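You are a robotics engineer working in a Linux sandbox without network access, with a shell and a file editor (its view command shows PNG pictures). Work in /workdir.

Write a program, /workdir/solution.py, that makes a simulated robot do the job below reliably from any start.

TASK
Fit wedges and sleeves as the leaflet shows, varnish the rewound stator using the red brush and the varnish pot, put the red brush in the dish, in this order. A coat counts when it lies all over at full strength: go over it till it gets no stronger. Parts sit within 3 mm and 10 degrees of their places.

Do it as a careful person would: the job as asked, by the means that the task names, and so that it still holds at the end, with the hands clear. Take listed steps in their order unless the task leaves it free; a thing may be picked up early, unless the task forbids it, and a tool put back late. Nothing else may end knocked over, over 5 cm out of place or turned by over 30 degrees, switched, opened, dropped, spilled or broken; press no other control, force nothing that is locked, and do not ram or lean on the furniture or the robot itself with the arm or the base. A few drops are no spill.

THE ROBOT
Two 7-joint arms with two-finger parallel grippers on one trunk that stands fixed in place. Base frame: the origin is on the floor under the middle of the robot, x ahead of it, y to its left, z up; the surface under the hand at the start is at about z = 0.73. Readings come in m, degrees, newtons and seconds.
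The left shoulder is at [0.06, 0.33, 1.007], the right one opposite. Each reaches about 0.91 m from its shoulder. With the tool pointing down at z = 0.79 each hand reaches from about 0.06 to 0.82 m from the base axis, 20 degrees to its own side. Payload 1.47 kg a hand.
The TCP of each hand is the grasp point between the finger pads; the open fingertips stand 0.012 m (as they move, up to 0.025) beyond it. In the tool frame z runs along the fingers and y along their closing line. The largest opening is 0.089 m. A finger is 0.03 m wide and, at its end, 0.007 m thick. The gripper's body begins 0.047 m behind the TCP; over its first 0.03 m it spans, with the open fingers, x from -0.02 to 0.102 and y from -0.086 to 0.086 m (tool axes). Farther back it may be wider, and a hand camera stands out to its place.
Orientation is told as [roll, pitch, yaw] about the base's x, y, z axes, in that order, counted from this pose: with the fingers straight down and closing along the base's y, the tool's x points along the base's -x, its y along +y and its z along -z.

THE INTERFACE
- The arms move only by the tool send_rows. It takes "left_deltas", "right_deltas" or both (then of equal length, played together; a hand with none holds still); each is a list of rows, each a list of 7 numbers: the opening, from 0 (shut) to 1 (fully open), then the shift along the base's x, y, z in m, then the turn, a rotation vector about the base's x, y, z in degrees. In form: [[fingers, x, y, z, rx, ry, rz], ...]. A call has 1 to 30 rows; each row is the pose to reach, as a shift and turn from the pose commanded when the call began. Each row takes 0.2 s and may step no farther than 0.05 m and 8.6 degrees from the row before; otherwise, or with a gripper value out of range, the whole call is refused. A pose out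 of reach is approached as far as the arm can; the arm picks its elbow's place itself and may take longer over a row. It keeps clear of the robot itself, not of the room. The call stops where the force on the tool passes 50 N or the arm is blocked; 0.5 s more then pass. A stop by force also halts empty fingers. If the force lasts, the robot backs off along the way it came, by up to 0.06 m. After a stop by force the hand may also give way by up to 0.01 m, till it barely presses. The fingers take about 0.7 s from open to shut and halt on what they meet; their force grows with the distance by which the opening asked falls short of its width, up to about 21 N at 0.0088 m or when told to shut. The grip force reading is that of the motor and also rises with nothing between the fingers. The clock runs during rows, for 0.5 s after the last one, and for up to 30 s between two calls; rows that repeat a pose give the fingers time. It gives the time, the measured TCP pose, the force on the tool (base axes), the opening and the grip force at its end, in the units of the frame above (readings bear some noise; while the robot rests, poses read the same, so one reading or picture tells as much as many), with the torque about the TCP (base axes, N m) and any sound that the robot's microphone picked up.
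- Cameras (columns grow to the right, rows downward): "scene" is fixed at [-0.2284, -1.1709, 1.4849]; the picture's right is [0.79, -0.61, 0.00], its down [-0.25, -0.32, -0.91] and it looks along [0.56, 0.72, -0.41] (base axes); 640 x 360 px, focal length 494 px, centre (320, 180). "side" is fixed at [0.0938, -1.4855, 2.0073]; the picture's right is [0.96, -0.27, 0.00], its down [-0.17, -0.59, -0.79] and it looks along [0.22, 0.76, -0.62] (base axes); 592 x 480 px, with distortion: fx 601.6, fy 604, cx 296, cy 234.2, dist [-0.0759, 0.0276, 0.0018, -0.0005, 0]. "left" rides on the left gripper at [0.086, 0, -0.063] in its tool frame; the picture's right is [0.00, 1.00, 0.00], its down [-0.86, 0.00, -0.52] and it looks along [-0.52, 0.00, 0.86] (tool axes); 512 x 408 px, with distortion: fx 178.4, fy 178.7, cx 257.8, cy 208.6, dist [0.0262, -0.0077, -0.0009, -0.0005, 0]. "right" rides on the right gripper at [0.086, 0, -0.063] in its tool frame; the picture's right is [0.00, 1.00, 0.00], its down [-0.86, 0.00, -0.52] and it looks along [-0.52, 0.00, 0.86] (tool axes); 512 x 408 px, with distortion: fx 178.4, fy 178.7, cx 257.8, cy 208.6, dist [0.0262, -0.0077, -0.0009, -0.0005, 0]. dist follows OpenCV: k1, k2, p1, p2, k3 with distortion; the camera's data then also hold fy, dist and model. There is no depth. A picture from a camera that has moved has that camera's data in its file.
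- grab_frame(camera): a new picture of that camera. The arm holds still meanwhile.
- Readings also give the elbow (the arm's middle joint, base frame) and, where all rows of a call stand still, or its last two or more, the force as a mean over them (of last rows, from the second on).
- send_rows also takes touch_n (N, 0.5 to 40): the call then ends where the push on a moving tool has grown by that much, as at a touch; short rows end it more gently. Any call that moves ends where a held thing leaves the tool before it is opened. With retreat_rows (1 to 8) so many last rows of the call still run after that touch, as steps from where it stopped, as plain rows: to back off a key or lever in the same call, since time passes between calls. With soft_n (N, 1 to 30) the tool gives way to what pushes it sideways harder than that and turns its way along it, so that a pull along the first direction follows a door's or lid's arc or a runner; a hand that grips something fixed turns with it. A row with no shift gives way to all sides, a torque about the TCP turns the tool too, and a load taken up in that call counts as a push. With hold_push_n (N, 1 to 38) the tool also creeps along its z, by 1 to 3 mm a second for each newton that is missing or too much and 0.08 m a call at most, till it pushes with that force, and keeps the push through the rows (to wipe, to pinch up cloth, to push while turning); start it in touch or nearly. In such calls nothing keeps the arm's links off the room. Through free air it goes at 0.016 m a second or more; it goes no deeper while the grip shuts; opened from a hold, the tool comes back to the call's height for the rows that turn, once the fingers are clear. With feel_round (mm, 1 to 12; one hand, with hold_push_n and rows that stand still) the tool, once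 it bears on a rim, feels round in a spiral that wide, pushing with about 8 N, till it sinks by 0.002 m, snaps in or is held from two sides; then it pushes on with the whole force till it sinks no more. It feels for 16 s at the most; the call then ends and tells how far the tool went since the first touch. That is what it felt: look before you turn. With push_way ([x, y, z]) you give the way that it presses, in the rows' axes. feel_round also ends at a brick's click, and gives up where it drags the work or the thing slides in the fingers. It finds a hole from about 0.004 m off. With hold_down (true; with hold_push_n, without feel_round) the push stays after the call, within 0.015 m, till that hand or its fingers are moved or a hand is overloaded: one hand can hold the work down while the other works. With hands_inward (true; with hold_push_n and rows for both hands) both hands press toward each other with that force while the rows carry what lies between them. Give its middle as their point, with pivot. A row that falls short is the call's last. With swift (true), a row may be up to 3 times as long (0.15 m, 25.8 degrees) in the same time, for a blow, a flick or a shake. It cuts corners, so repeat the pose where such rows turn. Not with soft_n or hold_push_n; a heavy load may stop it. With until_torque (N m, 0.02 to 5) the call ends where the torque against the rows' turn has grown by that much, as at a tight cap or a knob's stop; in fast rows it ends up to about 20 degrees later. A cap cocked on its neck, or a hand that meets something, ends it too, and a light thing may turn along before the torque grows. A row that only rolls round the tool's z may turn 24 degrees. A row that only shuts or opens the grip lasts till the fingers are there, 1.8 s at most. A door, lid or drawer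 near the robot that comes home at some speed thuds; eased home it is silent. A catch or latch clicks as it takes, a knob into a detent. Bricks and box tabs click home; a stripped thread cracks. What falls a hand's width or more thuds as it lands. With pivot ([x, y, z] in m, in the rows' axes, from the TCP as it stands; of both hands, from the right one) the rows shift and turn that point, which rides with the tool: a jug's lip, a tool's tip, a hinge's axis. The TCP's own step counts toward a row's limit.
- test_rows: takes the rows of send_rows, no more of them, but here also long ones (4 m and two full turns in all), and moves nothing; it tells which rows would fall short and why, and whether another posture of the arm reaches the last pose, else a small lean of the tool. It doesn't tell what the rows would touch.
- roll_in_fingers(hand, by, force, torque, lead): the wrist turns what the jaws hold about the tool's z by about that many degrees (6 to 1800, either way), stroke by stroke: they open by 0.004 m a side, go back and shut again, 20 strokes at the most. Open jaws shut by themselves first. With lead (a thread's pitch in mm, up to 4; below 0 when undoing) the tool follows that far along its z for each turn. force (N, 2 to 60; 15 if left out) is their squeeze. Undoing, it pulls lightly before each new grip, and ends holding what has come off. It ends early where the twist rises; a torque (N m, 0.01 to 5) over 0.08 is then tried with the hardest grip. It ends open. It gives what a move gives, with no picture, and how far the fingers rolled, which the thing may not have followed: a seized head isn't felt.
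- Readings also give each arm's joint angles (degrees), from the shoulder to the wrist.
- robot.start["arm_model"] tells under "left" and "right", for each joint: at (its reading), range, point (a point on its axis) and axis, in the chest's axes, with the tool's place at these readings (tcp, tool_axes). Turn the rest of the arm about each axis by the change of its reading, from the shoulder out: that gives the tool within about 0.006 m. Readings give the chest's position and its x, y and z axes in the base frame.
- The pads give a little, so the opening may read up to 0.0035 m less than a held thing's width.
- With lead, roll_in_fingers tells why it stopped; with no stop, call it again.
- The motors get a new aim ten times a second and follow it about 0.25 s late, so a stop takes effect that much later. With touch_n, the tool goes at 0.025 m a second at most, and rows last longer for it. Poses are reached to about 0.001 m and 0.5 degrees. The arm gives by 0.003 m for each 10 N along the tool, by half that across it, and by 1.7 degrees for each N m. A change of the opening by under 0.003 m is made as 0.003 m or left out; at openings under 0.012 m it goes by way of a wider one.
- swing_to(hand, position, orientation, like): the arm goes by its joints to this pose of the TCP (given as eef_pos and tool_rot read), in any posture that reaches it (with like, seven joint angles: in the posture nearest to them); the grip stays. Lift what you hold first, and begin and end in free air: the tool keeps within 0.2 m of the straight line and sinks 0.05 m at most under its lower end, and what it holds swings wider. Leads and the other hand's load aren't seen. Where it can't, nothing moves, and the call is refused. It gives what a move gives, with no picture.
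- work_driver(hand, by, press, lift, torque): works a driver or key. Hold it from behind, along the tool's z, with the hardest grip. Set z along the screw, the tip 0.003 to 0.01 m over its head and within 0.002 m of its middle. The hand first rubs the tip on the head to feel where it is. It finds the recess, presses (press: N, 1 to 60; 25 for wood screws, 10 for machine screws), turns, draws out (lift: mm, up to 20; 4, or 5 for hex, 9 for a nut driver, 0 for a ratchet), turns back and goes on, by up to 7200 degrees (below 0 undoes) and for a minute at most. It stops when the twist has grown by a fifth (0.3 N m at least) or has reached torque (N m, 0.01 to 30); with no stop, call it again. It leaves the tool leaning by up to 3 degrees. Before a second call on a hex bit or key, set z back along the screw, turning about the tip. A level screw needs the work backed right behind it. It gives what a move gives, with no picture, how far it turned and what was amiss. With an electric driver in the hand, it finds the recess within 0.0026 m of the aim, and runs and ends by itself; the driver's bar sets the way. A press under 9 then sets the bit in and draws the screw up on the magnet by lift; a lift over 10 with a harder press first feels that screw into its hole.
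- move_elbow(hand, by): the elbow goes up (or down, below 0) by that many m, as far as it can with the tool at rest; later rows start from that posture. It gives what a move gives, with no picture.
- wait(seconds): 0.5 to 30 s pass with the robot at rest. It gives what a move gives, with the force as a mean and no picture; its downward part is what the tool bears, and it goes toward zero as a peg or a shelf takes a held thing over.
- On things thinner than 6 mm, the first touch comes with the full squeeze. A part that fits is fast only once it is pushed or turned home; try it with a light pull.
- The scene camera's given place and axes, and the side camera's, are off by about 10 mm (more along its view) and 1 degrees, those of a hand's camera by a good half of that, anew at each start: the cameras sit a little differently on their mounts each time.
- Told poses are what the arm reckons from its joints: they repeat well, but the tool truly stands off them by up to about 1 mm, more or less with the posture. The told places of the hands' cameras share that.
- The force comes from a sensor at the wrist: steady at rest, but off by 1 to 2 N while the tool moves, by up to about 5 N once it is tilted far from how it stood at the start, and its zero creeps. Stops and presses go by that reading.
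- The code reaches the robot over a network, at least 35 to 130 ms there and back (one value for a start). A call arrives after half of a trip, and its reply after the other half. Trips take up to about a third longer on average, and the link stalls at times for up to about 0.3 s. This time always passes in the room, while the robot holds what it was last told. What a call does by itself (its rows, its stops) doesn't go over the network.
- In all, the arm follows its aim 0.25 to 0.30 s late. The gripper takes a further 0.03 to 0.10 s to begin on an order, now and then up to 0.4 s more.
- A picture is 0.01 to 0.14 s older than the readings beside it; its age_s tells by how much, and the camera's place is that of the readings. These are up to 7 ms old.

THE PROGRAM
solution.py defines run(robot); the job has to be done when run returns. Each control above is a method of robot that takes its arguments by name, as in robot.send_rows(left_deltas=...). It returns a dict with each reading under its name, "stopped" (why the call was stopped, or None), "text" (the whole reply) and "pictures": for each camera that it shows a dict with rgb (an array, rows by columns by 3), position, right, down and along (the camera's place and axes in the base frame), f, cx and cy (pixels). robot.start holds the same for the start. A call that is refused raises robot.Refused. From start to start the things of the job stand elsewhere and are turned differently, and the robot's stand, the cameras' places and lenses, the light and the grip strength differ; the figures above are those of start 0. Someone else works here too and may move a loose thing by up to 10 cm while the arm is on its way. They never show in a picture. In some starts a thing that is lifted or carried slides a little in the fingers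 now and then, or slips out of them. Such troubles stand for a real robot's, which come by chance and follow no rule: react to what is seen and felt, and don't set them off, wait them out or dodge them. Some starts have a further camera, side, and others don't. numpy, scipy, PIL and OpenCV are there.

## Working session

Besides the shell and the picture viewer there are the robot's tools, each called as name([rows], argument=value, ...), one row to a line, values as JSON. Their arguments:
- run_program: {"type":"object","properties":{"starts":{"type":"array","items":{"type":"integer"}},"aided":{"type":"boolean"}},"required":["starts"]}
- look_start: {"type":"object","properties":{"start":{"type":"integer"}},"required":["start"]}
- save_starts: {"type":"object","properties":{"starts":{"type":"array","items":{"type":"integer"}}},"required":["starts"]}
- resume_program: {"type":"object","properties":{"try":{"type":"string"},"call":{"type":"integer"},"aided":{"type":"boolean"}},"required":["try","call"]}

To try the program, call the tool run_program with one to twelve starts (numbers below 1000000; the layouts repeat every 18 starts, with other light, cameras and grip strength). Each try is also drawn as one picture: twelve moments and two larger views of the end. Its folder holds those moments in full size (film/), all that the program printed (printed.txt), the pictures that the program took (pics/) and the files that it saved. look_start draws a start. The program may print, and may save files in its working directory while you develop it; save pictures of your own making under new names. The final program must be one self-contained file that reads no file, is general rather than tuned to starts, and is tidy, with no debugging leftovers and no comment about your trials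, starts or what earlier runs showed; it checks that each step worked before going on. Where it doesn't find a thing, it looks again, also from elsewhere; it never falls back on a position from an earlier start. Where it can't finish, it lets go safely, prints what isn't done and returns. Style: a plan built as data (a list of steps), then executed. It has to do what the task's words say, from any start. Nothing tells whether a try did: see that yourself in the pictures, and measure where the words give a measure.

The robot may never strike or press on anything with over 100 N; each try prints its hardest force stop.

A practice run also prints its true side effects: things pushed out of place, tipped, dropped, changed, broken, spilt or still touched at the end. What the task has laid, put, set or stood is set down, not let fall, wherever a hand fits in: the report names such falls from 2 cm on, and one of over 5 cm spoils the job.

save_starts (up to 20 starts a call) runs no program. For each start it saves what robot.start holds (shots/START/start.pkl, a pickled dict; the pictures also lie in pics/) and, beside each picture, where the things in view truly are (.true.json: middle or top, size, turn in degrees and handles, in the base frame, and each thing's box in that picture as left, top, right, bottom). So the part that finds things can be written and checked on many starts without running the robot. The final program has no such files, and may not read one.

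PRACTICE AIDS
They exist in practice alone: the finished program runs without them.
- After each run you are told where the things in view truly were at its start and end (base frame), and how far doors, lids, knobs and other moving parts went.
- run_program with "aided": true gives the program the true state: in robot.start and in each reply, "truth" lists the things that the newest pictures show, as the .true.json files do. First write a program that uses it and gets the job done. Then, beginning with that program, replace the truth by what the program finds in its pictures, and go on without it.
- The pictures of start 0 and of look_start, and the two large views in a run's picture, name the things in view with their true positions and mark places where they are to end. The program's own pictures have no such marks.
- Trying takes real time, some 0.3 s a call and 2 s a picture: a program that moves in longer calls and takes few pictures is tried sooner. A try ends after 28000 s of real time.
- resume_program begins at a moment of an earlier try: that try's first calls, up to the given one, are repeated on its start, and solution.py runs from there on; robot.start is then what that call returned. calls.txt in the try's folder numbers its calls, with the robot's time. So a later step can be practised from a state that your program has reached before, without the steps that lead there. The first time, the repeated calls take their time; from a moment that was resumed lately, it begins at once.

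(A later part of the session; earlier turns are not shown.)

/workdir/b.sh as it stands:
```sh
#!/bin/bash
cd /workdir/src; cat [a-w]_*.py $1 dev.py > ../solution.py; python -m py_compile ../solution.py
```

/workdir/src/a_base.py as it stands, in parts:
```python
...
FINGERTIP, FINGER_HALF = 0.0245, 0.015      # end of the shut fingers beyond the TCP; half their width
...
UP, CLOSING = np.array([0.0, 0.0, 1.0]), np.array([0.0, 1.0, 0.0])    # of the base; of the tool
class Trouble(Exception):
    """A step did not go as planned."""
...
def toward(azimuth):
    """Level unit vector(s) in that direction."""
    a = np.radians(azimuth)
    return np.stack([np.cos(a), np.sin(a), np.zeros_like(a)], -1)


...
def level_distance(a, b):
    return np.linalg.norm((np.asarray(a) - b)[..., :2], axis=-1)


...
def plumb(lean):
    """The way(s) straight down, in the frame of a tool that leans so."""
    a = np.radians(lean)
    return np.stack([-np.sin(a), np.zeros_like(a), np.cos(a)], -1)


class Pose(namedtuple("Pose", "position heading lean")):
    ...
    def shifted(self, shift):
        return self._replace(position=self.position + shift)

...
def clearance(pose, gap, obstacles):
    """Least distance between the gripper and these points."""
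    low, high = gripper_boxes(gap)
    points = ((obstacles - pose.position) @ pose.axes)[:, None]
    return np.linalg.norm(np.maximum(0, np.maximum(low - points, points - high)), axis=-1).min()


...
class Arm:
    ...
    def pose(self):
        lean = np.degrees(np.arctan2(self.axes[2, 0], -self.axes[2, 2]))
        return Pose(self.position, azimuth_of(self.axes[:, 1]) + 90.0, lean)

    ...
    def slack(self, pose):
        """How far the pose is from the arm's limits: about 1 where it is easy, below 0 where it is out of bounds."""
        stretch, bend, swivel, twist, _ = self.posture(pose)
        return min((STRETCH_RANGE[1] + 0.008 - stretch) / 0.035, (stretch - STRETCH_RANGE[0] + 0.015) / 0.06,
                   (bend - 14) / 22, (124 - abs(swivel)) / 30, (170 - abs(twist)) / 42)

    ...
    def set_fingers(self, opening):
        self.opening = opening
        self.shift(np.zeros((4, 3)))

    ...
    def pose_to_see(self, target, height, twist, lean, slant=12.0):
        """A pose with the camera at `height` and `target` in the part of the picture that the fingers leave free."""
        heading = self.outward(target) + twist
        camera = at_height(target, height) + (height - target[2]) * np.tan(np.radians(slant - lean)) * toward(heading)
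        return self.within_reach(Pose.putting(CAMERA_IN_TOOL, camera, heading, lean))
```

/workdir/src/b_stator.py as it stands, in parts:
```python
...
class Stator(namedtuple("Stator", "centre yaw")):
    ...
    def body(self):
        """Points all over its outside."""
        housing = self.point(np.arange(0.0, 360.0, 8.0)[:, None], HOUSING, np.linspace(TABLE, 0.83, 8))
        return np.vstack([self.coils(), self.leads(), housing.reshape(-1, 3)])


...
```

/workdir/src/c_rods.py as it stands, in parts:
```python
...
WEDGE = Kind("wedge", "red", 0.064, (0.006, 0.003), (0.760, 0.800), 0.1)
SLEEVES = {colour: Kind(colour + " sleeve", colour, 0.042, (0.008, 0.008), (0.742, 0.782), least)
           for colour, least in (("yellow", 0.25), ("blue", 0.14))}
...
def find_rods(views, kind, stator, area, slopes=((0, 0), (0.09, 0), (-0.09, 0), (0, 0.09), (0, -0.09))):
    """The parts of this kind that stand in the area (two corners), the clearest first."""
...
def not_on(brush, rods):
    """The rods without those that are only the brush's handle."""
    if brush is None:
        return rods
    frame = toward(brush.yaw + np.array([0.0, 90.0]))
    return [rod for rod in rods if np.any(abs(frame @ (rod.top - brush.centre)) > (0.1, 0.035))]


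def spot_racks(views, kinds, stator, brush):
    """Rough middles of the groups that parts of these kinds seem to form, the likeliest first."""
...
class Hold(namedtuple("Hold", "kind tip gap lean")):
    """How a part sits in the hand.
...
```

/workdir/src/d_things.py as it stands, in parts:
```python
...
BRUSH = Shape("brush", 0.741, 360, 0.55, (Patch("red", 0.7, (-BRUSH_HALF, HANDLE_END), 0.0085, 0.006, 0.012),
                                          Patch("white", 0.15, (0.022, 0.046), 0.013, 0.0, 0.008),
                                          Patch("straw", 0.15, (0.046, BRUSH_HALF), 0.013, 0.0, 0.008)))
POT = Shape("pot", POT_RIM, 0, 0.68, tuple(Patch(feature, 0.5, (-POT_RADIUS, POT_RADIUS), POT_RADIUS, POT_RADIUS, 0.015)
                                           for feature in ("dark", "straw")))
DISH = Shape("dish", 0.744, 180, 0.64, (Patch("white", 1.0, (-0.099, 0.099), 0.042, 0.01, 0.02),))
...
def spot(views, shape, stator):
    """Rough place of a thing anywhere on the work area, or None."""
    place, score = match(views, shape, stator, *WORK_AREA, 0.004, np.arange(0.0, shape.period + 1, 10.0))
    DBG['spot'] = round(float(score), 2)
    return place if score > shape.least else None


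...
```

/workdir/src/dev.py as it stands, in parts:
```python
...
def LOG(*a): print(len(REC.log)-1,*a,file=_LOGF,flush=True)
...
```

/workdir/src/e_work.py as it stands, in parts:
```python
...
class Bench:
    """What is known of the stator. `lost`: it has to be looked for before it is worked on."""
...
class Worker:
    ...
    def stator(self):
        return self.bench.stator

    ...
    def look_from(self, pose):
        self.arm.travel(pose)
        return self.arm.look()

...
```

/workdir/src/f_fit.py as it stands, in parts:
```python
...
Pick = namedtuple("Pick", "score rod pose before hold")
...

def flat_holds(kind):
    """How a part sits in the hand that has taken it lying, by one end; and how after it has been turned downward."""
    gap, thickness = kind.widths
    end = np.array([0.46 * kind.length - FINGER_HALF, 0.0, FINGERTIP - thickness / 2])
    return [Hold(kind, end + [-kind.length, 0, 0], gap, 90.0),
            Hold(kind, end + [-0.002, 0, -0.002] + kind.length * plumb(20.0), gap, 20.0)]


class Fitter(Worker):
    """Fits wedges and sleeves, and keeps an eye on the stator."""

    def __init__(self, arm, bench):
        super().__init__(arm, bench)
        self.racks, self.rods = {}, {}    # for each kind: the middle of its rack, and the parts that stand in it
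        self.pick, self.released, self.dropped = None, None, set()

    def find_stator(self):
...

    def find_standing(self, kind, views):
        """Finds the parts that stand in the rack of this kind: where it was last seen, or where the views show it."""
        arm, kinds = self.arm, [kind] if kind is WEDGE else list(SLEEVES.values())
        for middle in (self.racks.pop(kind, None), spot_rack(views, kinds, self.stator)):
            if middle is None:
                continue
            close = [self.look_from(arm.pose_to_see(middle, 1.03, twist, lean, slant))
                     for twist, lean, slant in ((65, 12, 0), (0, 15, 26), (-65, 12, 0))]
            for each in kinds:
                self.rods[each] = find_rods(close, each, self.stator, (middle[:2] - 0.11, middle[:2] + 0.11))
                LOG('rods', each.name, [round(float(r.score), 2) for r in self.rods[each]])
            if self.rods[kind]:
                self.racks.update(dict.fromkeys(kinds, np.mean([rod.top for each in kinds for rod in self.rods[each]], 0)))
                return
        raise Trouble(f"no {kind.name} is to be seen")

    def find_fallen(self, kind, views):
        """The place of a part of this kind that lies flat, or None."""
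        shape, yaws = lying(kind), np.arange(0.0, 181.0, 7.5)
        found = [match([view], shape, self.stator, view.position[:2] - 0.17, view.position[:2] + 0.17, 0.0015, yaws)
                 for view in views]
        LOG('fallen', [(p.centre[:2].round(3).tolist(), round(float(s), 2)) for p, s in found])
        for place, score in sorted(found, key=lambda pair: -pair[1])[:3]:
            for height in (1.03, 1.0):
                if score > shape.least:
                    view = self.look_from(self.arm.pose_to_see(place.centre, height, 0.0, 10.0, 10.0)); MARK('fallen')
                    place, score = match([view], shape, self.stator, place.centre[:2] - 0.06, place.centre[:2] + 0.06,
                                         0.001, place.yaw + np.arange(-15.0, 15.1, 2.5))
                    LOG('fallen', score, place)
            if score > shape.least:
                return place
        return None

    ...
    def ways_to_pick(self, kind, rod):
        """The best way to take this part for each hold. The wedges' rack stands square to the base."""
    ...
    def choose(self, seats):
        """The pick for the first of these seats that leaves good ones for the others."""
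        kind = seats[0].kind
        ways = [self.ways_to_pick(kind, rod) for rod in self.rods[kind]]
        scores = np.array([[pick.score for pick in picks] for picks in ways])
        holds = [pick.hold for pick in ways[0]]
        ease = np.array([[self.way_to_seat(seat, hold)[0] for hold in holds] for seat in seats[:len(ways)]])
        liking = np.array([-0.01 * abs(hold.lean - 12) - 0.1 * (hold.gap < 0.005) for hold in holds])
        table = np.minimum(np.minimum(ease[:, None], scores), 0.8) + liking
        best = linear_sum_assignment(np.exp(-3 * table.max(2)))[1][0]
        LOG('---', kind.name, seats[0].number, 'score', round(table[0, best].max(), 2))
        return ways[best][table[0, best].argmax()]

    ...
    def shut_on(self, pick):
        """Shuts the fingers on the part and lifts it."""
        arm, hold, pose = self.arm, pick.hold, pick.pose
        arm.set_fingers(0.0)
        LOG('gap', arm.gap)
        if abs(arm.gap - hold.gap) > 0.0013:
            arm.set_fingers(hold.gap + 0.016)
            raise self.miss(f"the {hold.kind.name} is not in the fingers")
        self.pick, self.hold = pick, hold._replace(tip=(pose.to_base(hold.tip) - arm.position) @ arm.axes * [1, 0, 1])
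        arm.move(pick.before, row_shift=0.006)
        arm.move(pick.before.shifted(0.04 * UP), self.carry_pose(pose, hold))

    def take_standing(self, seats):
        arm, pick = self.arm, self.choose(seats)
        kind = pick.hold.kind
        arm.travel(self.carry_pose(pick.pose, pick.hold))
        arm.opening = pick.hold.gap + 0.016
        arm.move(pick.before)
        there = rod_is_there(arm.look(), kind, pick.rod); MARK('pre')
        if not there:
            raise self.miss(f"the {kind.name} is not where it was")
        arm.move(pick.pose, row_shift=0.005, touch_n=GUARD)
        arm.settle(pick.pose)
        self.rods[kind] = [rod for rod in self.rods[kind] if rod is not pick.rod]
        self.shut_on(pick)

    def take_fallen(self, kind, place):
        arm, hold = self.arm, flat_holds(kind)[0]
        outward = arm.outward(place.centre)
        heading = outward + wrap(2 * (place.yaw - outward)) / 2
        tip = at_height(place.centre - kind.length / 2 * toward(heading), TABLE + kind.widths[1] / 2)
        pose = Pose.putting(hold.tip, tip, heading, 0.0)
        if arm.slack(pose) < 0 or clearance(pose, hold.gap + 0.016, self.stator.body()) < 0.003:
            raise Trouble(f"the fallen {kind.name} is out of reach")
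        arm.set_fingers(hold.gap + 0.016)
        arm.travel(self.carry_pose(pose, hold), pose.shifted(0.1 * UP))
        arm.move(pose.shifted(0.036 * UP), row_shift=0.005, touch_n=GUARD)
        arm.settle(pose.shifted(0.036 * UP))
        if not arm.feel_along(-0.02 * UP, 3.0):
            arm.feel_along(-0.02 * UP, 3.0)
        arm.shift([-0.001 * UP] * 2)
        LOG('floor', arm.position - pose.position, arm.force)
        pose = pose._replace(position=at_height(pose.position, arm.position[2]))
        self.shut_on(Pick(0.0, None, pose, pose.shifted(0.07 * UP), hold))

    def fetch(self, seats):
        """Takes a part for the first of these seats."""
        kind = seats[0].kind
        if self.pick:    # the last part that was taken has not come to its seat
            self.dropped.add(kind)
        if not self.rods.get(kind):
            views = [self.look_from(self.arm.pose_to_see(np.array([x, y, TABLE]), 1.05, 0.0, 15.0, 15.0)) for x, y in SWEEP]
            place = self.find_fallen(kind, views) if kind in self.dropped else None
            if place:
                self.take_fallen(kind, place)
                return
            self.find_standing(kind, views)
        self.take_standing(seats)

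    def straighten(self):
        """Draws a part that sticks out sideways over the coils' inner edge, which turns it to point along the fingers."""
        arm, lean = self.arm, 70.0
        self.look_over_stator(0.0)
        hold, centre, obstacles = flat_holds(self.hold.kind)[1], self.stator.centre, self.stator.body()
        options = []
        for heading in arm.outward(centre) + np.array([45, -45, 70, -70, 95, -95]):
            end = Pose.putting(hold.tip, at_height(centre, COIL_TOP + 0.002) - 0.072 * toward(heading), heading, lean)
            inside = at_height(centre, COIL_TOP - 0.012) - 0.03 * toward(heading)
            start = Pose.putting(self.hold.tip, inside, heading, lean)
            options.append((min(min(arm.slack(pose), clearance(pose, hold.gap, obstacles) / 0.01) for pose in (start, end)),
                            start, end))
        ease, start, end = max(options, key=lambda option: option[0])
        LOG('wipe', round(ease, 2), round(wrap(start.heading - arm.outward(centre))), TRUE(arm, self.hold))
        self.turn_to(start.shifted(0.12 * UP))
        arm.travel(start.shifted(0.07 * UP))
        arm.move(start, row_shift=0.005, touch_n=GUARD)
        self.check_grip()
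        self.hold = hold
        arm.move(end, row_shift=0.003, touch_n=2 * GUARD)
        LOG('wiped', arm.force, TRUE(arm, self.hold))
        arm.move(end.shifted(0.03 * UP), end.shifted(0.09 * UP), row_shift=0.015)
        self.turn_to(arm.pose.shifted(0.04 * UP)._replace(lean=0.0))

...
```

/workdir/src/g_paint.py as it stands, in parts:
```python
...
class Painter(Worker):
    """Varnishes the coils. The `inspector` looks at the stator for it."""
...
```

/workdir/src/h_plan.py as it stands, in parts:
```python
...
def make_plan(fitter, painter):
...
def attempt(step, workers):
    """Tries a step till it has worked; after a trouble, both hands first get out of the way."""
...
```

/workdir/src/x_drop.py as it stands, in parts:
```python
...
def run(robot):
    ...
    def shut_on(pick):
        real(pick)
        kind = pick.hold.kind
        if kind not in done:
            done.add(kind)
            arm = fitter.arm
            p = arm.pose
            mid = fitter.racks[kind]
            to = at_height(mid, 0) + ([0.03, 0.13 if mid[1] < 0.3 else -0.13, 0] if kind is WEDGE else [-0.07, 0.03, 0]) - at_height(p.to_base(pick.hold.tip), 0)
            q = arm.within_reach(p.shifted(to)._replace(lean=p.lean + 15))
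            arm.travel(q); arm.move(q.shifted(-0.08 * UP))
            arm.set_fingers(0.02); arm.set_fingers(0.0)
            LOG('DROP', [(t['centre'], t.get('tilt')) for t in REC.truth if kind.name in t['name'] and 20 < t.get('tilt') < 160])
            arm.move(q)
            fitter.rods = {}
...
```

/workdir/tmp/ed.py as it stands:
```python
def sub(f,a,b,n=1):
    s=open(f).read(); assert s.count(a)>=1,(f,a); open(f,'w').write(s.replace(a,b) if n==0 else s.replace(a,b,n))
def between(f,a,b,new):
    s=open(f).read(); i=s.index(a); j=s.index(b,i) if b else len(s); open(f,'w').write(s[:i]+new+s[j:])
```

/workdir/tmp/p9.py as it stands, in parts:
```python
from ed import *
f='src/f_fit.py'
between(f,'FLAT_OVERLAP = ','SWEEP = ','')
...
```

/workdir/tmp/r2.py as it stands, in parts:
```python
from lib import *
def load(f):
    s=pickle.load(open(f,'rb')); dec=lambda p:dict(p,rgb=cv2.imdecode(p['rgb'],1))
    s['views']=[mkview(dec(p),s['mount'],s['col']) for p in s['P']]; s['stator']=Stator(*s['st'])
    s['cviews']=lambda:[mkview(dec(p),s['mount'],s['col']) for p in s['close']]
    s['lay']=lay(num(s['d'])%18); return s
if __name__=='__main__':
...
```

```bash
cd /workdir; PYTHONPATH=tmp python - <<'E'
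from ed import *
f='src/f_fit.py'
between(f,'    def find_standing(','    def find_fallen(','''    def find_standing(self, kind, count, views):
        """Finds the rack that holds so many parts of this kind, or else the most. It looks first where the last stood."""
        arm, kinds = self.arm, [kind] if kind is WEDGE else list(SLEEVES.values())
        brush, found = spot(views, BRUSH, self.stator), []
        for middle in self.racks.pop(kind, []) + spot_racks(views, kinds, self.stator, brush):
            close = [self.look_from(arm.pose_to_see(middle, 1.03, twist, lean, slant))
                     for twist, lean, slant in ((65, 12, 0), (0, 15, 26), (-65, 12, 0))]
            area = middle[:2] - 0.11, middle[:2] + 0.11
            found.append({each: not_on(brush, find_rods(close, each, self.stator, area)) for each in kinds})
            LOG('rods', middle[:2].round(2), [(k.name, [round(float(r.score), 2) for r in v]) for k, v in found[-1].items()])
            if len(found[-1][kind]) >= count:
                break
        self.rods.update(max(found, key=lambda rods: sum(rod.score for rod in rods[kind][:count]), default={}))
        if not self.rods.get(kind):
            raise Trouble(f"no {kind.name} is to be seen")

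''')
sub(f,'ways = [self.ways_to_pick(kind, rod) for rod in self.rods[kind]]','ways = [self.ways_to_pick(kind, rod) for rod in self.rods[kind][:len(seats)]]')
sub(f,'''        self.rods[kind] = [rod for rod in self.rods[kind] if rod is not pick.rod]
        self.shut_on(pick)
''','''        self.racks[kind] = [np.mean([rod.top for rod in self.rods[kind][:len(seats)]], 0)]
        self.rods[kind] = [rod for rod in self.rods[kind] if rod is not pick.rod]
        self.shut_on(pick)
''')
sub(f,'self.find_standing(kind, views)','self.find_standing(kind, len(seats), views)')
between(f,'def flat_holds(','class Fitter(','''def flat_holds(kind, gap):
    """How a part sits in the hand that has taken it lying, by one end; and how after it has been turned downward."""
    end = np.array([0.46 * kind.length - FINGER_HALF, 0.0, FINGERTIP - (sum(kind.widths) - gap) / 2])
    shift, lean = ((-0.002, 0, -0.002), 20.0) if kind is WEDGE else ((-0.002, 0, -0.008), 10.0)
    return [Hold(kind, end + [-kind.length, 0, 0], gap, 90.0), Hold(kind, end + shift + kind.length * plumb(lean), gap, lean)]


''')
sub(f,'arm, hold = self.arm, flat_holds(kind)[0]','arm, hold = self.arm, flat_holds(kind, kind.widths[0])[0]')
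sub(f,'''        if arm.slack(pose) < 0 or clearance(pose, hold.gap + 0.016, self.stator.body()) < 0.003:
            raise Trouble(f"the fallen {kind.name} is out of reach")
        arm.set_fingers(hold.gap + 0.016)
''','''        if arm.slack(pose) < 0 or clearance(pose, hold.gap + 0.008, self.stator.body()) < 0.003:
            raise Trouble(f"the fallen {kind.name} is out of reach")
        arm.set_fingers(hold.gap + 0.008)
''')
sub(f,'''        self.shut_on(Pick(0.0, None, pose, pose.shifted(0.07 * UP), hold))
''','''        arm.set_fingers(0.0)
        gap = min(kind.widths, key=lambda width: abs(width - arm.gap))
        self.shut_on(Pick(0.0, None, pose, pose.shifted(0.07 * UP), flat_holds(kind, gap)[0]))
''')
sub(f,'flat_holds(self.hold.kind)[1]','flat_holds(self.hold.kind, self.hold.gap)[1]')
sub(f,"# for each kind: the middle of its rack, and the parts that stand in it","# for each kind: where the last one stood, and those that still stand")
sub('src/x_drop.py',"mid = fitter.racks[kind]","mid = fitter.racks[kind][0]")
sub('src/x_drop.py',"[-0.07, 0.03, 0]","[-0.085, 0.03, 0]")
E
cat > tmp/r6.py <<'E'
from r2 import *
for f in sorted(glob.glob('/workdir/tmp/sw/*_0.pkl')):
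    if not re.search(r'(55134|start230|034_start4|034_start7|66247|5004|start223|031_start13|32908|031_start6|030_start5)_',f): continue
    s=load(f); L=s['lay']; line=f"{f.split('/')[-1][:-6]:15s}"; t=time.time()
    b=spot(s['views'],BRUSH,s['stator'])
    for kinds,key in (([WEDGE],'w'),(list(SLEEVES.values()),'s')):
        ms=spot_racks(s['views'],kinds,s['stator'],b)
        line+=f" | {key} {[round(float(level_distance(m,L[key].mean(0))),3) for m in ms]}"
    print(line,round(time.time()-t),flush=True)
E
cd tmp; python r6.py; cd ..; ./b.sh x_drop.py
```

```text
028_start223    | w [0.002, 0.318] | s [0.001, 0.457] 13
028_start230    | w [0.005, 0.349, 0.414] | s [0.002, 0.427, 0.471] 11
029_start32908  | w [0.003, 0.355] | s [0.001] 13
029_start5004   | w [0.028, 0.37] | s [0.002, 0.474, 0.458] 10
029_start55134  | w [0.026, 0.367] | s [0.006, 0.475] 9
029_start66247  | w [0.003, 0.323] | s [0.0] 10
030_start5      | w [0.017, 0.285] | s [0.006] 11
031_start13     | w [0.003, 0.41] | s [0.002] 11
031_start6      | w [0.004, 0.269, 0.443] | s [0.002, 0.41, 0.43] 10
034_start4      | w [0.005, 0.362] | s [0.004] 9
034_start7      | w [0.005, 0.321] | s [0.002] 8
```

run_program(starts=[7,14,4,10,1,17], aided=true)

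```text
start 7: the program ran to its end; ended at 433 s after 330 calls; force stops 0; side effects: rw wedge7 is still touched; picture: runs/035_start7/film.png
truly, at the start (base frame, m): slot wedge middle [0.542, 0.331, 0.768], turned 0.0 degrees; slot wedge middle [0.542, 0.295, 0.768], turned 0.0 degrees; slot wedge middle [0.542, 0.259, 0.768], turned 0.0 degrees; slot wedge middle [0.588, 0.331, 0.768], turned 0.0 degrees; slot wedge middle [0.588, 0.295, 0.768], turned 0.0 degrees; slot wedge middle [0.588, 0.259, 0.768], turned 0.0 degrees; slot wedge middle [0.628, 0.331, 0.768], turned 0.0 degrees; slot wedge middle [0.628, 0.295, 0.768], turned 0.0 degrees; slot wedge middle [0.622, 0.259, 0.768], turned 0.0 degrees; yellow sleeve middle [0.45, 0.349, 0.761], turned -90.0 degrees; blue sleeve middle [0.45, 0.277, 0.761], turned -90.0 degrees; yellow sleeve middle [0.45, 0.313, 0.761], turned -90.0 degrees; blue sleeve middle [0.45, 0.241, 0.761], turned -90.0 degrees; red brush middle [0.521, -0.087, 0.737], turned -177.0 degrees; rewound stator middle [0.525, 0.076, 0.812], turned -95.0 degrees; varnish pot middle [0.716, -0.191, 0.761], turned -44.0 degrees
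truly, at the end (base frame, m): slot wedge middle [0.542, 0.331, 0.768], turned 0.0 degrees; slot wedge middle [0.542, 0.295, 0.768], turned 0.0 degrees; slot wedge middle [0.542, 0.259, 0.768], turned 0.0 degrees; slot wedge middle [0.588, 0.331, 0.768], turned 0.0 degrees; slot wedge middle [0.588, 0.295, 0.768], turned 0.0 degrees; slot wedge middle [0.588, 0.259, 0.768], turned 0.0 degrees; slot wedge middle [0.628, 0.331, 0.768], turned 0.0 degrees; slot wedge middle [0.095, -0.043, 0.1], turned -13.0 degrees; slot wedge middle [0.622, 0.259, 0.768], turned 0.0 degrees; yellow sleeve middle [0.45, 0.349, 0.761], turned -90.0 degrees; blue sleeve middle [0.45, 0.277, 0.761], turned -90.0 degrees; yellow sleeve middle [0.401, 0.347, 0.734], turned -53.0 degrees; blue sleeve middle [0.45, 0.241, 0.761], turned -90.0 degrees; red brush middle [0.521, -0.087, 0.737], turned -177.0 degrees; rewound stator middle [0.525, 0.076, 0.812], turned -95.0 degrees; varnish pot middle [0.716, -0.191, 0.761], turned -44.0 degrees
fit wedge 1: the wedge has left the fingers
fit wedge 1: stopped (left hand): the held thing left the tool; the co
fit yellow sleeve 1: the yellow sleeve has left the fingers
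fit yellow sleeve 1: the yellow sleeve is not in the fingers

start 14: the program ran to its end; ended at 515 s after 404 calls; force stops 0; side effects: none; picture: runs/035_start14/film.png
truly, at the start (base frame, m): slot wedge middle [0.492, 0.181, 0.768], turned 0.0 degrees; slot wedge middle [0.492, 0.145, 0.768], turned 0.0 degrees; slot wedge middle [0.492, 0.109, 0.768], turned 0.0 degrees; slot wedge middle [0.538, 0.181, 0.768], turned 0.0 degrees; slot wedge middle [0.538, 0.145, 0.768], turned 0.0 degrees; slot wedge middle [0.538, 0.109, 0.768], turned 0.0 degrees; slot wedge middle [0.578, 0.181, 0.768], turned 0.0 degrees; slot wedge middle [0.578, 0.145, 0.768], turned 0.0 degrees; slot wedge middle [0.572, 0.109, 0.768], turned 0.0 degrees; yellow sleeve middle [0.4, 0.199, 0.761], turned -90.0 degrees; blue sleeve middle [0.4, 0.127, 0.761], turned -90.0 degrees; yellow sleeve middle [0.4, 0.163, 0.761], turned -90.0 degrees; blue sleeve middle [0.4, 0.091, 0.761], turned -90.0 degrees; red brush middle [0.409, -0.333, 0.737], turned -152.0 degrees; rewound stator middle [0.589, -0.068, 0.812], turned 118.0 degrees; varnish pot middle [0.584, -0.288, 0.761], turned 106.0 degrees
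truly, at the end (base frame, m): slot wedge middle [0.492, 0.181, 0.768], turned 0.0 degrees; slot wedge middle [0.492, 0.145, 0.768], turned 0.0 degrees; slot wedge middle [0.573, -0.018, 0.795], turned 118.0 degrees; slot wedge middle [0.538, 0.181, 0.768], turned 0.0 degrees; slot wedge middle [0.538, 0.145, 0.768], turned 0.0 degrees; slot wedge middle [0.538, 0.109, 0.768], turned 0.0 degrees; slot wedge middle [0.578, 0.181, 0.768], turned 0.0 degrees; slot wedge middle [0.578, 0.145, 0.768], turned 0.0 degrees; slot wedge middle [0.572, 0.109, 0.768], turned 0.0 degrees; yellow sleeve middle [0.321, 0.211, 0.751], turned -88.0 degrees; blue sleeve middle [0.4, 0.127, 0.761], turned -90.0 degrees; yellow sleeve middle [0.492, -0.026, 0.856], turned 133.0 degrees; blue sleeve middle [0.4, 0.091, 0.761], turned -90.0 degrees; red brush middle [0.409, -0.333, 0.737], turned -152.0 degrees; rewound stator middle [0.589, -0.068, 0.812], turned 118.0 degrees; varnish pot middle [0.584, -0.288, 0.761], turned 106.0 degrees
fit wedge 1: the wedge has left the fingers
fit yellow sleeve 1: the yellow sleeve has left the fingers

start 4: the program ran to its end; ended at 548 s after 419 calls; force stops 0; side effects: none; picture: runs/035_start4/film.png
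truly, at the start (base frame, m): slot wedge middle [0.542, 0.331, 0.768], turned 0.0 degrees; slot wedge middle [0.542, 0.295, 0.768], turned 0.0 degrees; slot wedge middle [0.542, 0.259, 0.768], turned 0.0 degrees; slot wedge middle [0.588, 0.331, 0.768], turned 0.0 degrees; slot wedge middle [0.588, 0.295, 0.768], turned 0.0 degrees; slot wedge middle [0.588, 0.259, 0.768], turned 0.0 degrees; slot wedge middle [0.628, 0.331, 0.768], turned 0.0 degrees; slot wedge middle [0.628, 0.295, 0.768], turned 0.0 degrees; slot wedge middle [0.622, 0.259, 0.768], turned 0.0 degrees; yellow sleeve middle [0.45, 0.349, 0.761], turned -90.0 degrees; blue sleeve middle [0.45, 0.277, 0.761], turned -90.0 degrees; yellow sleeve middle [0.45, 0.313, 0.761], turned -90.0 degrees; blue sleeve middle [0.45, 0.241, 0.761], turned -90.0 degrees; red brush middle [0.424, -0.267, 0.737], turned 124.0 degrees; rewound stator middle [0.449, 0.088, 0.812], turned -170.0 degrees; varnish pot middle [0.646, -0.138, 0.761], turned -59.0 degrees
truly, at the end (base frame, m): slot wedge middle [0.542, 0.331, 0.768], turned 0.0 degrees; slot wedge middle [0.542, 0.295, 0.768], turned 0.0 degrees; slot wedge middle [0.542, 0.259, 0.768], turned 0.0 degrees; slot wedge middle [0.588, 0.331, 0.768], turned 0.0 degrees; slot wedge middle [0.588, 0.295, 0.768], turned 0.0 degrees; slot wedge middle [0.588, 0.259, 0.768], turned 0.0 degrees; slot wedge middle [0.628, 0.331, 0.768], turned 0.0 degrees; slot wedge middle [0.396, 0.089, 0.795], turned -169.0 degrees; slot wedge middle [0.622, 0.259, 0.768], turned 0.0 degrees; yellow sleeve middle [0.376, 0.01, 0.856], turned -168.0 degrees; blue sleeve middle [0.45, 0.277, 0.761], turned -90.0 degrees; yellow sleeve middle [0.45, 0.313, 0.761], turned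 -90.0 degrees; blue sleeve middle [0.45, 0.241, 0.761], turned -90.0 degrees; red brush middle [0.424, -0.267, 0.737], turned 124.0 degrees; rewound stator middle [0.449, 0.088, 0.812], turned -170.0 degrees; varnish pot middle [0.646, -0.138, 0.761], turned -59.0 degrees
fit wedge 1: the wedge has left the fingers
fit yellow sleeve 1: the yellow sleeve has left the fingers

start 10: the program ran to its end; ended at 552 s after 415 calls; force stops 0; side effects: none; picture: runs/035_start10/film.png
truly, at the start (base frame, m): slot wedge middle [0.538, 0.181, 0.768], turned 0.0 degrees; slot wedge middle [0.538, 0.145, 0.768], turned 0.0 degrees; slot wedge middle [0.538, 0.109, 0.768], turned 0.0 degrees; slot wedge middle [0.578, 0.181, 0.768], turned 0.0 degrees; slot wedge middle [0.578, 0.145, 0.768], turned 0.0 degrees; yellow sleeve middle [0.4, 0.199, 0.761], turned -90.0 degrees; blue sleeve middle [0.4, 0.127, 0.761], turned -90.0 degrees; yellow sleeve middle [0.4, 0.163, 0.761], turned -90.0 degrees; blue sleeve middle [0.4, 0.091, 0.761], turned -90.0 degrees; red brush middle [0.423, -0.272, 0.737], turned -8.0 degrees; rewound stator middle [0.577, -0.068, 0.812], turned 107.0 degrees; varnish pot middle [0.587, -0.27, 0.761], turned -166.0 degrees; dish top [0.54, -0.412, 0.734], turned -75.0 degrees
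truly, at the end (base frame, m): slot wedge middle [0.492, 0.181, 0.768], turned 0.0 degrees; slot wedge middle [0.492, 0.109, 0.768], turned 0.0 degrees; slot wedge middle [0.538, 0.181, 0.768], turned 0.0 degrees; slot wedge middle [0.538, 0.145, 0.768], turned 0.0 degrees; slot wedge middle [0.538, 0.109, 0.768], turned 0.0 degrees; slot wedge middle [0.578, 0.181, 0.768], turned 0.0 degrees; slot wedge middle [0.578, 0.145, 0.768], turned 0.0 degrees; slot wedge middle [0.572, 0.109, 0.768], turned 0.0 degrees; yellow sleeve middle [0.49, -0.007, 0.856], turned -173.0 degrees; blue sleeve middle [0.4, 0.127, 0.761], turned -90.0 degrees; yellow sleeve middle [0.318, 0.218, 0.751], turned -134.0 degrees; blue sleeve middle [0.4, 0.091, 0.761], turned -90.0 degrees; red brush middle [0.423, -0.272, 0.737], turned -8.0 degrees; rewound stator middle [0.577, -0.068, 0.812], turned 107.0 degrees; varnish pot middle [0.587, -0.27, 0.761], turned -166.0 degrees; dish top [0.54, -0.412, 0.734], turned -75.0 degrees
fit wedge 1: the wedge has left the fingers
fit yellow sleeve 1: the yellow sleeve has left the fingers

start 1: the program ran to its end; ended at 519 s after 401 calls; force stops 0; side effects: none; picture: runs/035_start1/film.png
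truly, at the start (base frame, m): slot wedge middle [0.592, 0.231, 0.768], turned 0.0 degrees; slot wedge middle [0.592, 0.195, 0.768], turned 0.0 degrees; slot wedge middle [0.592, 0.159, 0.768], turned 0.0 degrees; slot wedge middle [0.638, 0.231, 0.768], turned 0.0 degrees; slot wedge middle [0.638, 0.195, 0.768], turned 0.0 degrees; slot wedge middle [0.638, 0.159, 0.768], turned 0.0 degrees; slot wedge middle [0.678, 0.231, 0.768], turned 0.0 degrees; slot wedge middle [0.678, 0.195, 0.768], turned 0.0 degrees; slot wedge middle [0.672, 0.159, 0.768], turned 0.0 degrees; yellow sleeve middle [0.5, 0.249, 0.761], turned -90.0 degrees; blue sleeve middle [0.5, 0.177, 0.761], turned -90.0 degrees; yellow sleeve middle [0.5, 0.213, 0.761], turned -90.0 degrees; blue sleeve middle [0.5, 0.141, 0.761], turned -90.0 degrees; red brush middle [0.62, -0.243, 0.737], turned -168.0 degrees; rewound stator middle [0.54, -0.022, 0.812], turned 148.0 degrees; varnish pot middle [0.83, -0.222, 0.761], turned 171.0 degrees
truly, at the end (base frame, m): slot wedge middle [0.592, 0.231, 0.768], turned 0.0 degrees; slot wedge middle [0.592, 0.195, 0.768], turned 0.0 degrees; slot wedge middle [0.592, 0.159, 0.768], turned 0.0 degrees; slot wedge middle [0.638, 0.231, 0.768], turned 0.0 degrees; slot wedge middle [0.638, 0.195, 0.768], turned 0.0 degrees; slot wedge middle [0.638, 0.159, 0.768], turned 0.0 degrees; slot wedge middle [0.678, 0.231, 0.768], turned 0.0 degrees; slot wedge middle [0.501, 0.013, 0.795], turned 148.0 degrees; slot wedge middle [0.672, 0.159, 0.768], turned 0.0 degrees; yellow sleeve middle [0.435, -0.033, 0.856], turned -113.0 degrees; blue sleeve middle [0.5, 0.177, 0.761], turned -90.0 degrees; yellow sleeve middle [0.5, 0.213, 0.761], turned -90.0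 degrees; blue sleeve middle [0.5, 0.141, 0.761], turned -90.0 degrees; red brush middle [0.62, -0.243, 0.737], turned -168.0 degrees; rewound stator middle [0.54, -0.022, 0.812], turned 148.0 degrees; varnish pot middle [0.83, -0.222, 0.761], turned 171.0 degrees
fit wedge 1: the wedge has left the fingers
fit yellow sleeve 1: the yellow sleeve has left the fingers

start 17: the program ran to its end; ended at 589 s after 457 calls; force stops 0; side effects: none; picture: runs/035_start17/film.png
truly, at the start (base frame, m): slot wedge middle [0.638, 0.231, 0.768], turned 0.0 degrees; slot wedge middle [0.638, 0.195, 0.768], turned 0.0 degrees; slot wedge middle [0.638, 0.159, 0.768], turned 0.0 degrees; slot wedge middle [0.678, 0.231, 0.768], turned 0.0 degrees; slot wedge middle [0.678, 0.195, 0.768], turned 0.0 degrees; yellow sleeve middle [0.5, 0.249, 0.761], turned -90.0 degrees; blue sleeve middle [0.5, 0.177, 0.761], turned -90.0 degrees; yellow sleeve middle [0.5, 0.213, 0.761], turned -90.0 degrees; blue sleeve middle [0.5, 0.141, 0.761], turned -90.0 degrees; red brush middle [0.548, -0.274, 0.737], turned -153.0 degrees; rewound stator middle [0.661, -0.004, 0.812], turned -2.0 degrees; varnish pot middle [0.707, -0.26, 0.761], turned -170.0 degrees; dish top [0.644, -0.427, 0.734], turned -69.0 degrees
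truly, at the end (base frame, m): slot wedge middle [0.592, 0.231, 0.768], turned 0.0 degrees; slot wedge middle [0.592, 0.195, 0.768], turned 0.0 degrees; slot wedge middle [0.592, 0.159, 0.768], turned 0.0 degrees; slot wedge middle [0.638, 0.231, 0.768], turned 0.0 degrees; slot wedge middle [0.638, 0.195, 0.768], turned 0.0 degrees; slot wedge middle [0.638, 0.159, 0.768], turned 0.0 degrees; slot wedge middle [0.678, 0.231, 0.768], turned 0.0 degrees; slot wedge middle [0.713, -0.015, 0.795], turned 179.0 degrees; slot wedge middle [0.672, 0.159, 0.768], turned 0.0 degrees; yellow sleeve middle [0.759, 0.058, 0.734], turned -2.0 degrees; blue sleeve middle [0.5, 0.177, 0.761], turned -90.0 degrees; yellow sleeve middle [0.5, 0.213, 0.761], turned -90.0 degrees; blue sleeve middle [0.5, 0.141, 0.761], turned -90.0 degrees; red brush middle [0.548, -0.274, 0.737], turned -153.0 degrees; rewound stator middle [0.661, -0.004, 0.812], turned -1.0 degrees; varnish pot middle [0.707, -0.26, 0.761], turned -170.0 degrees
fit wedge 1: the wedge has left the fingers
fit yellow sleeve 1: the yellow sleeve has left the fingers
fit yellow sleeve 1: the yellow sleeve is not in its seat
```

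```bash
cd /workdir; for s in 7 17; do echo == $s; cut -c1-230 runs/035_start$s/log.txt | grep -v "refit\|fallen \[" | tail -n +5; done; grep -H "rods\|wiped\|floor" runs/035_start{14,4,10,1}/log.txt | cut -c6-200
```

```text
== 7
95 rods [0.59 0.29] [('wedge', [4.19, 4.09, 3.88, 3.84, 3.83, 2.88, 2.88, 2.86, 2.59])]
95 --- wedge 0 score 0.78
102 gap 0.0061
108 DROP [([0.613, 0.385, 0.731], 90)]
117 TROUBLE fit wedge 1 the wedge has left the fingers
165 fallen 0.8896425000970292 Place(centre=array([0.61341735, 0.38589606, 0.7335    ]), yaw=np.float64(60.19592664016703))
168 fallen 0.8994124618903008 Place(centre=array([0.61338631, 0.38572762, 0.7335    ]), yaw=np.float64(60.16538001666799))
176 floor [ 0.00097762 -0.00036031  0.0006    ] [-0.3 -0.1  2.4]
178 gap 0.0061
183 STOPPED stopped (left hand): the held thing left the tool; the commanded pose is now the measured one
183 TROUBLE fit wedge 1 stopped (left hand): the held thing left the tool; the commanded pose is now the measured one
183 STEP fit wedge 1 False
237 rods [0.45 0.3 ] [('yellow sleeve', [1.91, 1.69]), ('blue sleeve', [2.0, 1.54])]
237 --- yellow sleeve 42.0 score 0.67
244 gap 0.0079
250 DROP [([0.401, 0.347, 0.734], 90)]
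258 TROUBLE fit yellow sleeve 1 the yellow sleeve has left the fingers
307 fallen 0.8970052364254388 Place(centre=array([0.40169856, 0.3469557 , 0.7385    ]), yaw=np.float64(36.18258776668696))
310 fallen 0.907692392766791 Place(centre=array([0.40186878, 0.34669913, 0.7385    ]), yaw=np.float64(36.10099201461892))
317 floor [ 0.00075411 -0.00012716  0.0102    ] [-0.3  0.6  3.2]
319 gap 0.0
320 TROUBLE fit yellow sleeve 1 the yellow sleeve is not in the fingers
320 STEP fit yellow sleeve 1 False
330 STEP take the left hand clear True
== 17
97 rods [0.64 0.19] [('wedge', [4.74, 4.5, 4.48, 4.43, 4.35, 3.74, 3.61, 3.38, 2.96])]
97 --- wedge 0 score 0.65
106 gap 0.0059
112 DROP [([0.644, 0.324, 0.731], 90)]
121 TROUBLE fit wedge 1 the wedge has left the fingers
170 fallen 0.8999061616750161 Place(centre=array([0.64386007, 0.32305608, 0.7335    ]), yaw=np.float64(-1.0302256761752893))
173 fallen 0.904585075834583 Place(centre=array([0.64364981, 0.3231829 , 0.7335    ]), yaw=np.float64(-1.4350909583438232))
183 floor [-2.04302007e-04  5.68847065e-05 -4.00000000e-04] [-0.7  0.   2.6]
185 gap 0.0059
193 wipe 1.07 70 true centre off [-0.4 -0.4 -0.3] tilt 90
204 wiped [2.8 1.7 1.4] true centre off [-0.7  1.3 -1.2] tilt 134
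218 tip wedge 0.006 20.0 [-1.8 -0.  -0.7] true centre off [-0.9 -1.  -0.7] tilt 157
224 err [ 0.1 -0.3  0.4] 27 true centre off [ 0.7 -0.4  0.2] tilt 177
226 touch 23.1 [-0.3 -0.3  0.3]
227 wiggle 0.0025 1.5
228 wiggle -0.0025 -1.7
235 fitted 1.05
235 STEP fit wedge 1 True
283 rods [0.5  0.19] [('yellow sleeve', [2.06, 1.79]), ('blue sleeve', [2.26, 2.14])]
283 --- yellow sleeve 42.0 score 0.38
292 gap 0.0077
298 DROP [([0.427, 0.238, 0.734], 90)]
307 TROUBLE fit yellow sleeve 1 the yellow sleeve has left the fingers
356 fallen 0.8981781853401446 Place(centre=array([0.42735584, 0.23761346, 0.7385    ]), yaw=np.float64(120.35959639513464))
359 fallen 0.9101484061429219 Place(centre=array([0.42717591, 0.23822417, 0.7385    ]), yaw=np.float64(120.71601519098256))
366 floor [ 0.00040423  0.00011579 -0.0002    ] [-1.   0.3  2.6]
368 gap 0.0071
375 wipe 1.05 70 true centre off [-0.1 -1.  -0.6] tilt 90
385 wiped [3.1 1.6 3.1] true centre off [-6.7  0.6 -3.9] tilt 79
399 tip yellow sleeve 0.008 10.0 [-5.  -0.  -0.9] true centre off [-8.1 -1.  -5.2] tilt 8
407 err [ 0.  -0.4  0.3] 0 true centre off [-2.6 -0.3 -5.1] tilt 18
409 touch 16.2 [ 1.2 -0.7  0.2]
410 wiggle 0.0025 0.2
411 wiggle 0.0045 -0.0
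412 wiggle -0.0025 0.6
413 wiggle -0.0045 0.0
425 tip yellow sleeve 0.008 10.0 [-0.4 -0.  -0.1] true centre off [-2.8 -0.8 -5.1] tilt 8
432 err [ 0.1 -0.2  0.2] 0 true centre off [-1.8 -0.4 -5.1] tilt 18
434 touch 14.8 [ 3.9 -1.7  0.8]
435 wiggle 0.0025 2.1
436 wiggle -0.0025 -1.7
443 fitted -0.11
446 fitted -0.05
446 TROUBLE fit yellow sleeve 1 the yellow sleeve is not in its seat
446 STEP fit yellow sleeve 1 False
457 STEP take the left hand clear True
035_start14/log.txt:97 rods [0.54 0.14] [('wedge', [4.46, 4.34, 4.28, 4.26, 4.16, 3.42, 3.23, 2.92, 2.59])]
035_start14/log.txt:180 floor [ 0.00062774 -0.00035645  0.0003    ] [-1.2  0.8  3.1]
035_start14/log.txt:201 wiped [1.3 0.5 0.3] true centre off [-1.6 -0.2 -1.1] tilt 132
035_start14/log.txt:281 rods [0.4  0.14] [('yellow sleeve', [1.98, 1.66]), ('blue sleeve', [2.11, 1.81])]
035_start14/log.txt:360 rods [0.4  0.18] [('yellow sleeve', [1.82, 1.56]), ('blue sleeve', [2.04, 1.85])]
035_start4/log.txt:96 rods [0.59 0.29] [('wedge', [4.06, 3.92, 3.79, 3.75, 3.64, 3.0, 2.9, 2.72, 2.61])]
035_start4/log.txt:179 floor [ 0.00028325  0.00027685 -0.0002    ] [-0.8 -0.3  3. ]
035_start4/log.txt:200 wiped [ 0.  -1.5  1.2] true centre off [-0.9  0.2 -1.1] tilt 135
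035_start4/log.txt:278 rods [0.45 0.3 ] [('yellow sleeve', [1.86, 1.68]), ('blue sleeve', [2.17, 1.97])]
035_start4/log.txt:361 floor [2.57861679e-04 1.20913972e-05 0.00000000e+00] [-1.  -0.3  2.3]
035_start4/log.txt:380 wiped [-0.4 -1.2 -0.4] true centre off [-3.   0.4  0.2] tilt 74
035_start10/log.txt:97 rods [0.54 0.14] [('wedge', [4.64, 4.35, 4.31, 4.21, 4.2, 3.54, 3.39, 3.33, 2.92])]
035_start10/log.txt:183 floor [0.00043086 0.00043747 0.0008    ] [-0.4  0.   2.3]
035_start10/log.txt:203 wiped [0.8 0.4 0.8] true centre off [-1.7 -1.1 -3. ] tilt 50
035_start10/log.txt:288 rods [0.4  0.15] [('yellow sleeve', [2.0, 1.68]), ('blue sleeve', [2.18, 2.16])]
035_start10/log.txt:369 rods [0.4  0.18] [('yellow sleeve', [1.77, 1.73]), ('blue sleeve', [2.15, 2.06])]
035_start1/log.txt:96 rods [0.64 0.2 ] [('wedge', [4.24, 4.02, 3.88, 3.86, 3.78, 3.16, 3.04, 2.68, 2.42])]
035_start1/log.txt:180 floor [-0.00024307 -0.00026776  0.0005    ] [-0.5  0.3  2.3]
035_start1/log.txt:201 wiped [-0.3  0.3  1. ] true centre off [-0.5 -0.3 -0.6] tilt 132
035_start1/log.txt:279 rods [0.5 0.2] [('yellow sleeve', [1.87, 1.61]), ('blue sleeve', [2.19, 2.06])]
035_start1/log.txt:356 rods [0.5  0.23] [('yellow sleeve', [1.7, 1.55]), ('blue sleeve', [1.96, 1.59])]
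```

```bash
cd /workdir; PYTHONPATH=tmp python - <<'E'
from ed import *
sub('src/f_fit.py',"((-0.002, 0, -0.008), 10.0)","((-0.011, 0, -0.01), 10.0)")
E
cat > src/x_fault.py <<'E'

# dev test: wrong beliefs about brush, pot and dish, and a brush that leaves the fingers
def run(robot):
    bench = Bench()
    fitter = Fitter(Arm(robot, "left"), bench)
    painter = Painter(Arm(robot, "right"), bench, fitter)
    rng = np.random.default_rng(int(robot.start["left_eef_pos"][0] * 1e4))
    def fake(shape):
        p = painter.places[shape]; d = rng.uniform(0.04, 0.1) * toward(rng.uniform(0, 360))
        painter.places[shape] = p._replace(centre=p.centre + d); LOG('FAKE', shape.name, d.round(3))
    def once(name, before, nth=1):
        real = getattr(painter, name); n = [0]
        def f(*a):
            n[0] += 1
            if n[0] == nth: before()
            return real(*a)
        setattr(painter, name, f)
    def drop():
        arm = painter.arm; arm.set_fingers(0.03); arm.set_fingers(0.0)
        LOG('DROP', [(t['centre'], t.get('tilt')) for t in REC.truth if 'brush' in t['name']])
    once('way_to_grip', lambda: fake(BRUSH))
    once('go_to_pot', drop)
    once('dip', lambda: fake(POT), 3)
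    once('let_go', lambda: fake(DISH))
    plan = make_plan(fitter, painter)
    for step in plan[:4] + plan[-4:]:
        LOG('STEP', step.name, attempt(step, (painter, fitter)))
E
./b.sh x_fault.py
```

```text
(no output)
```

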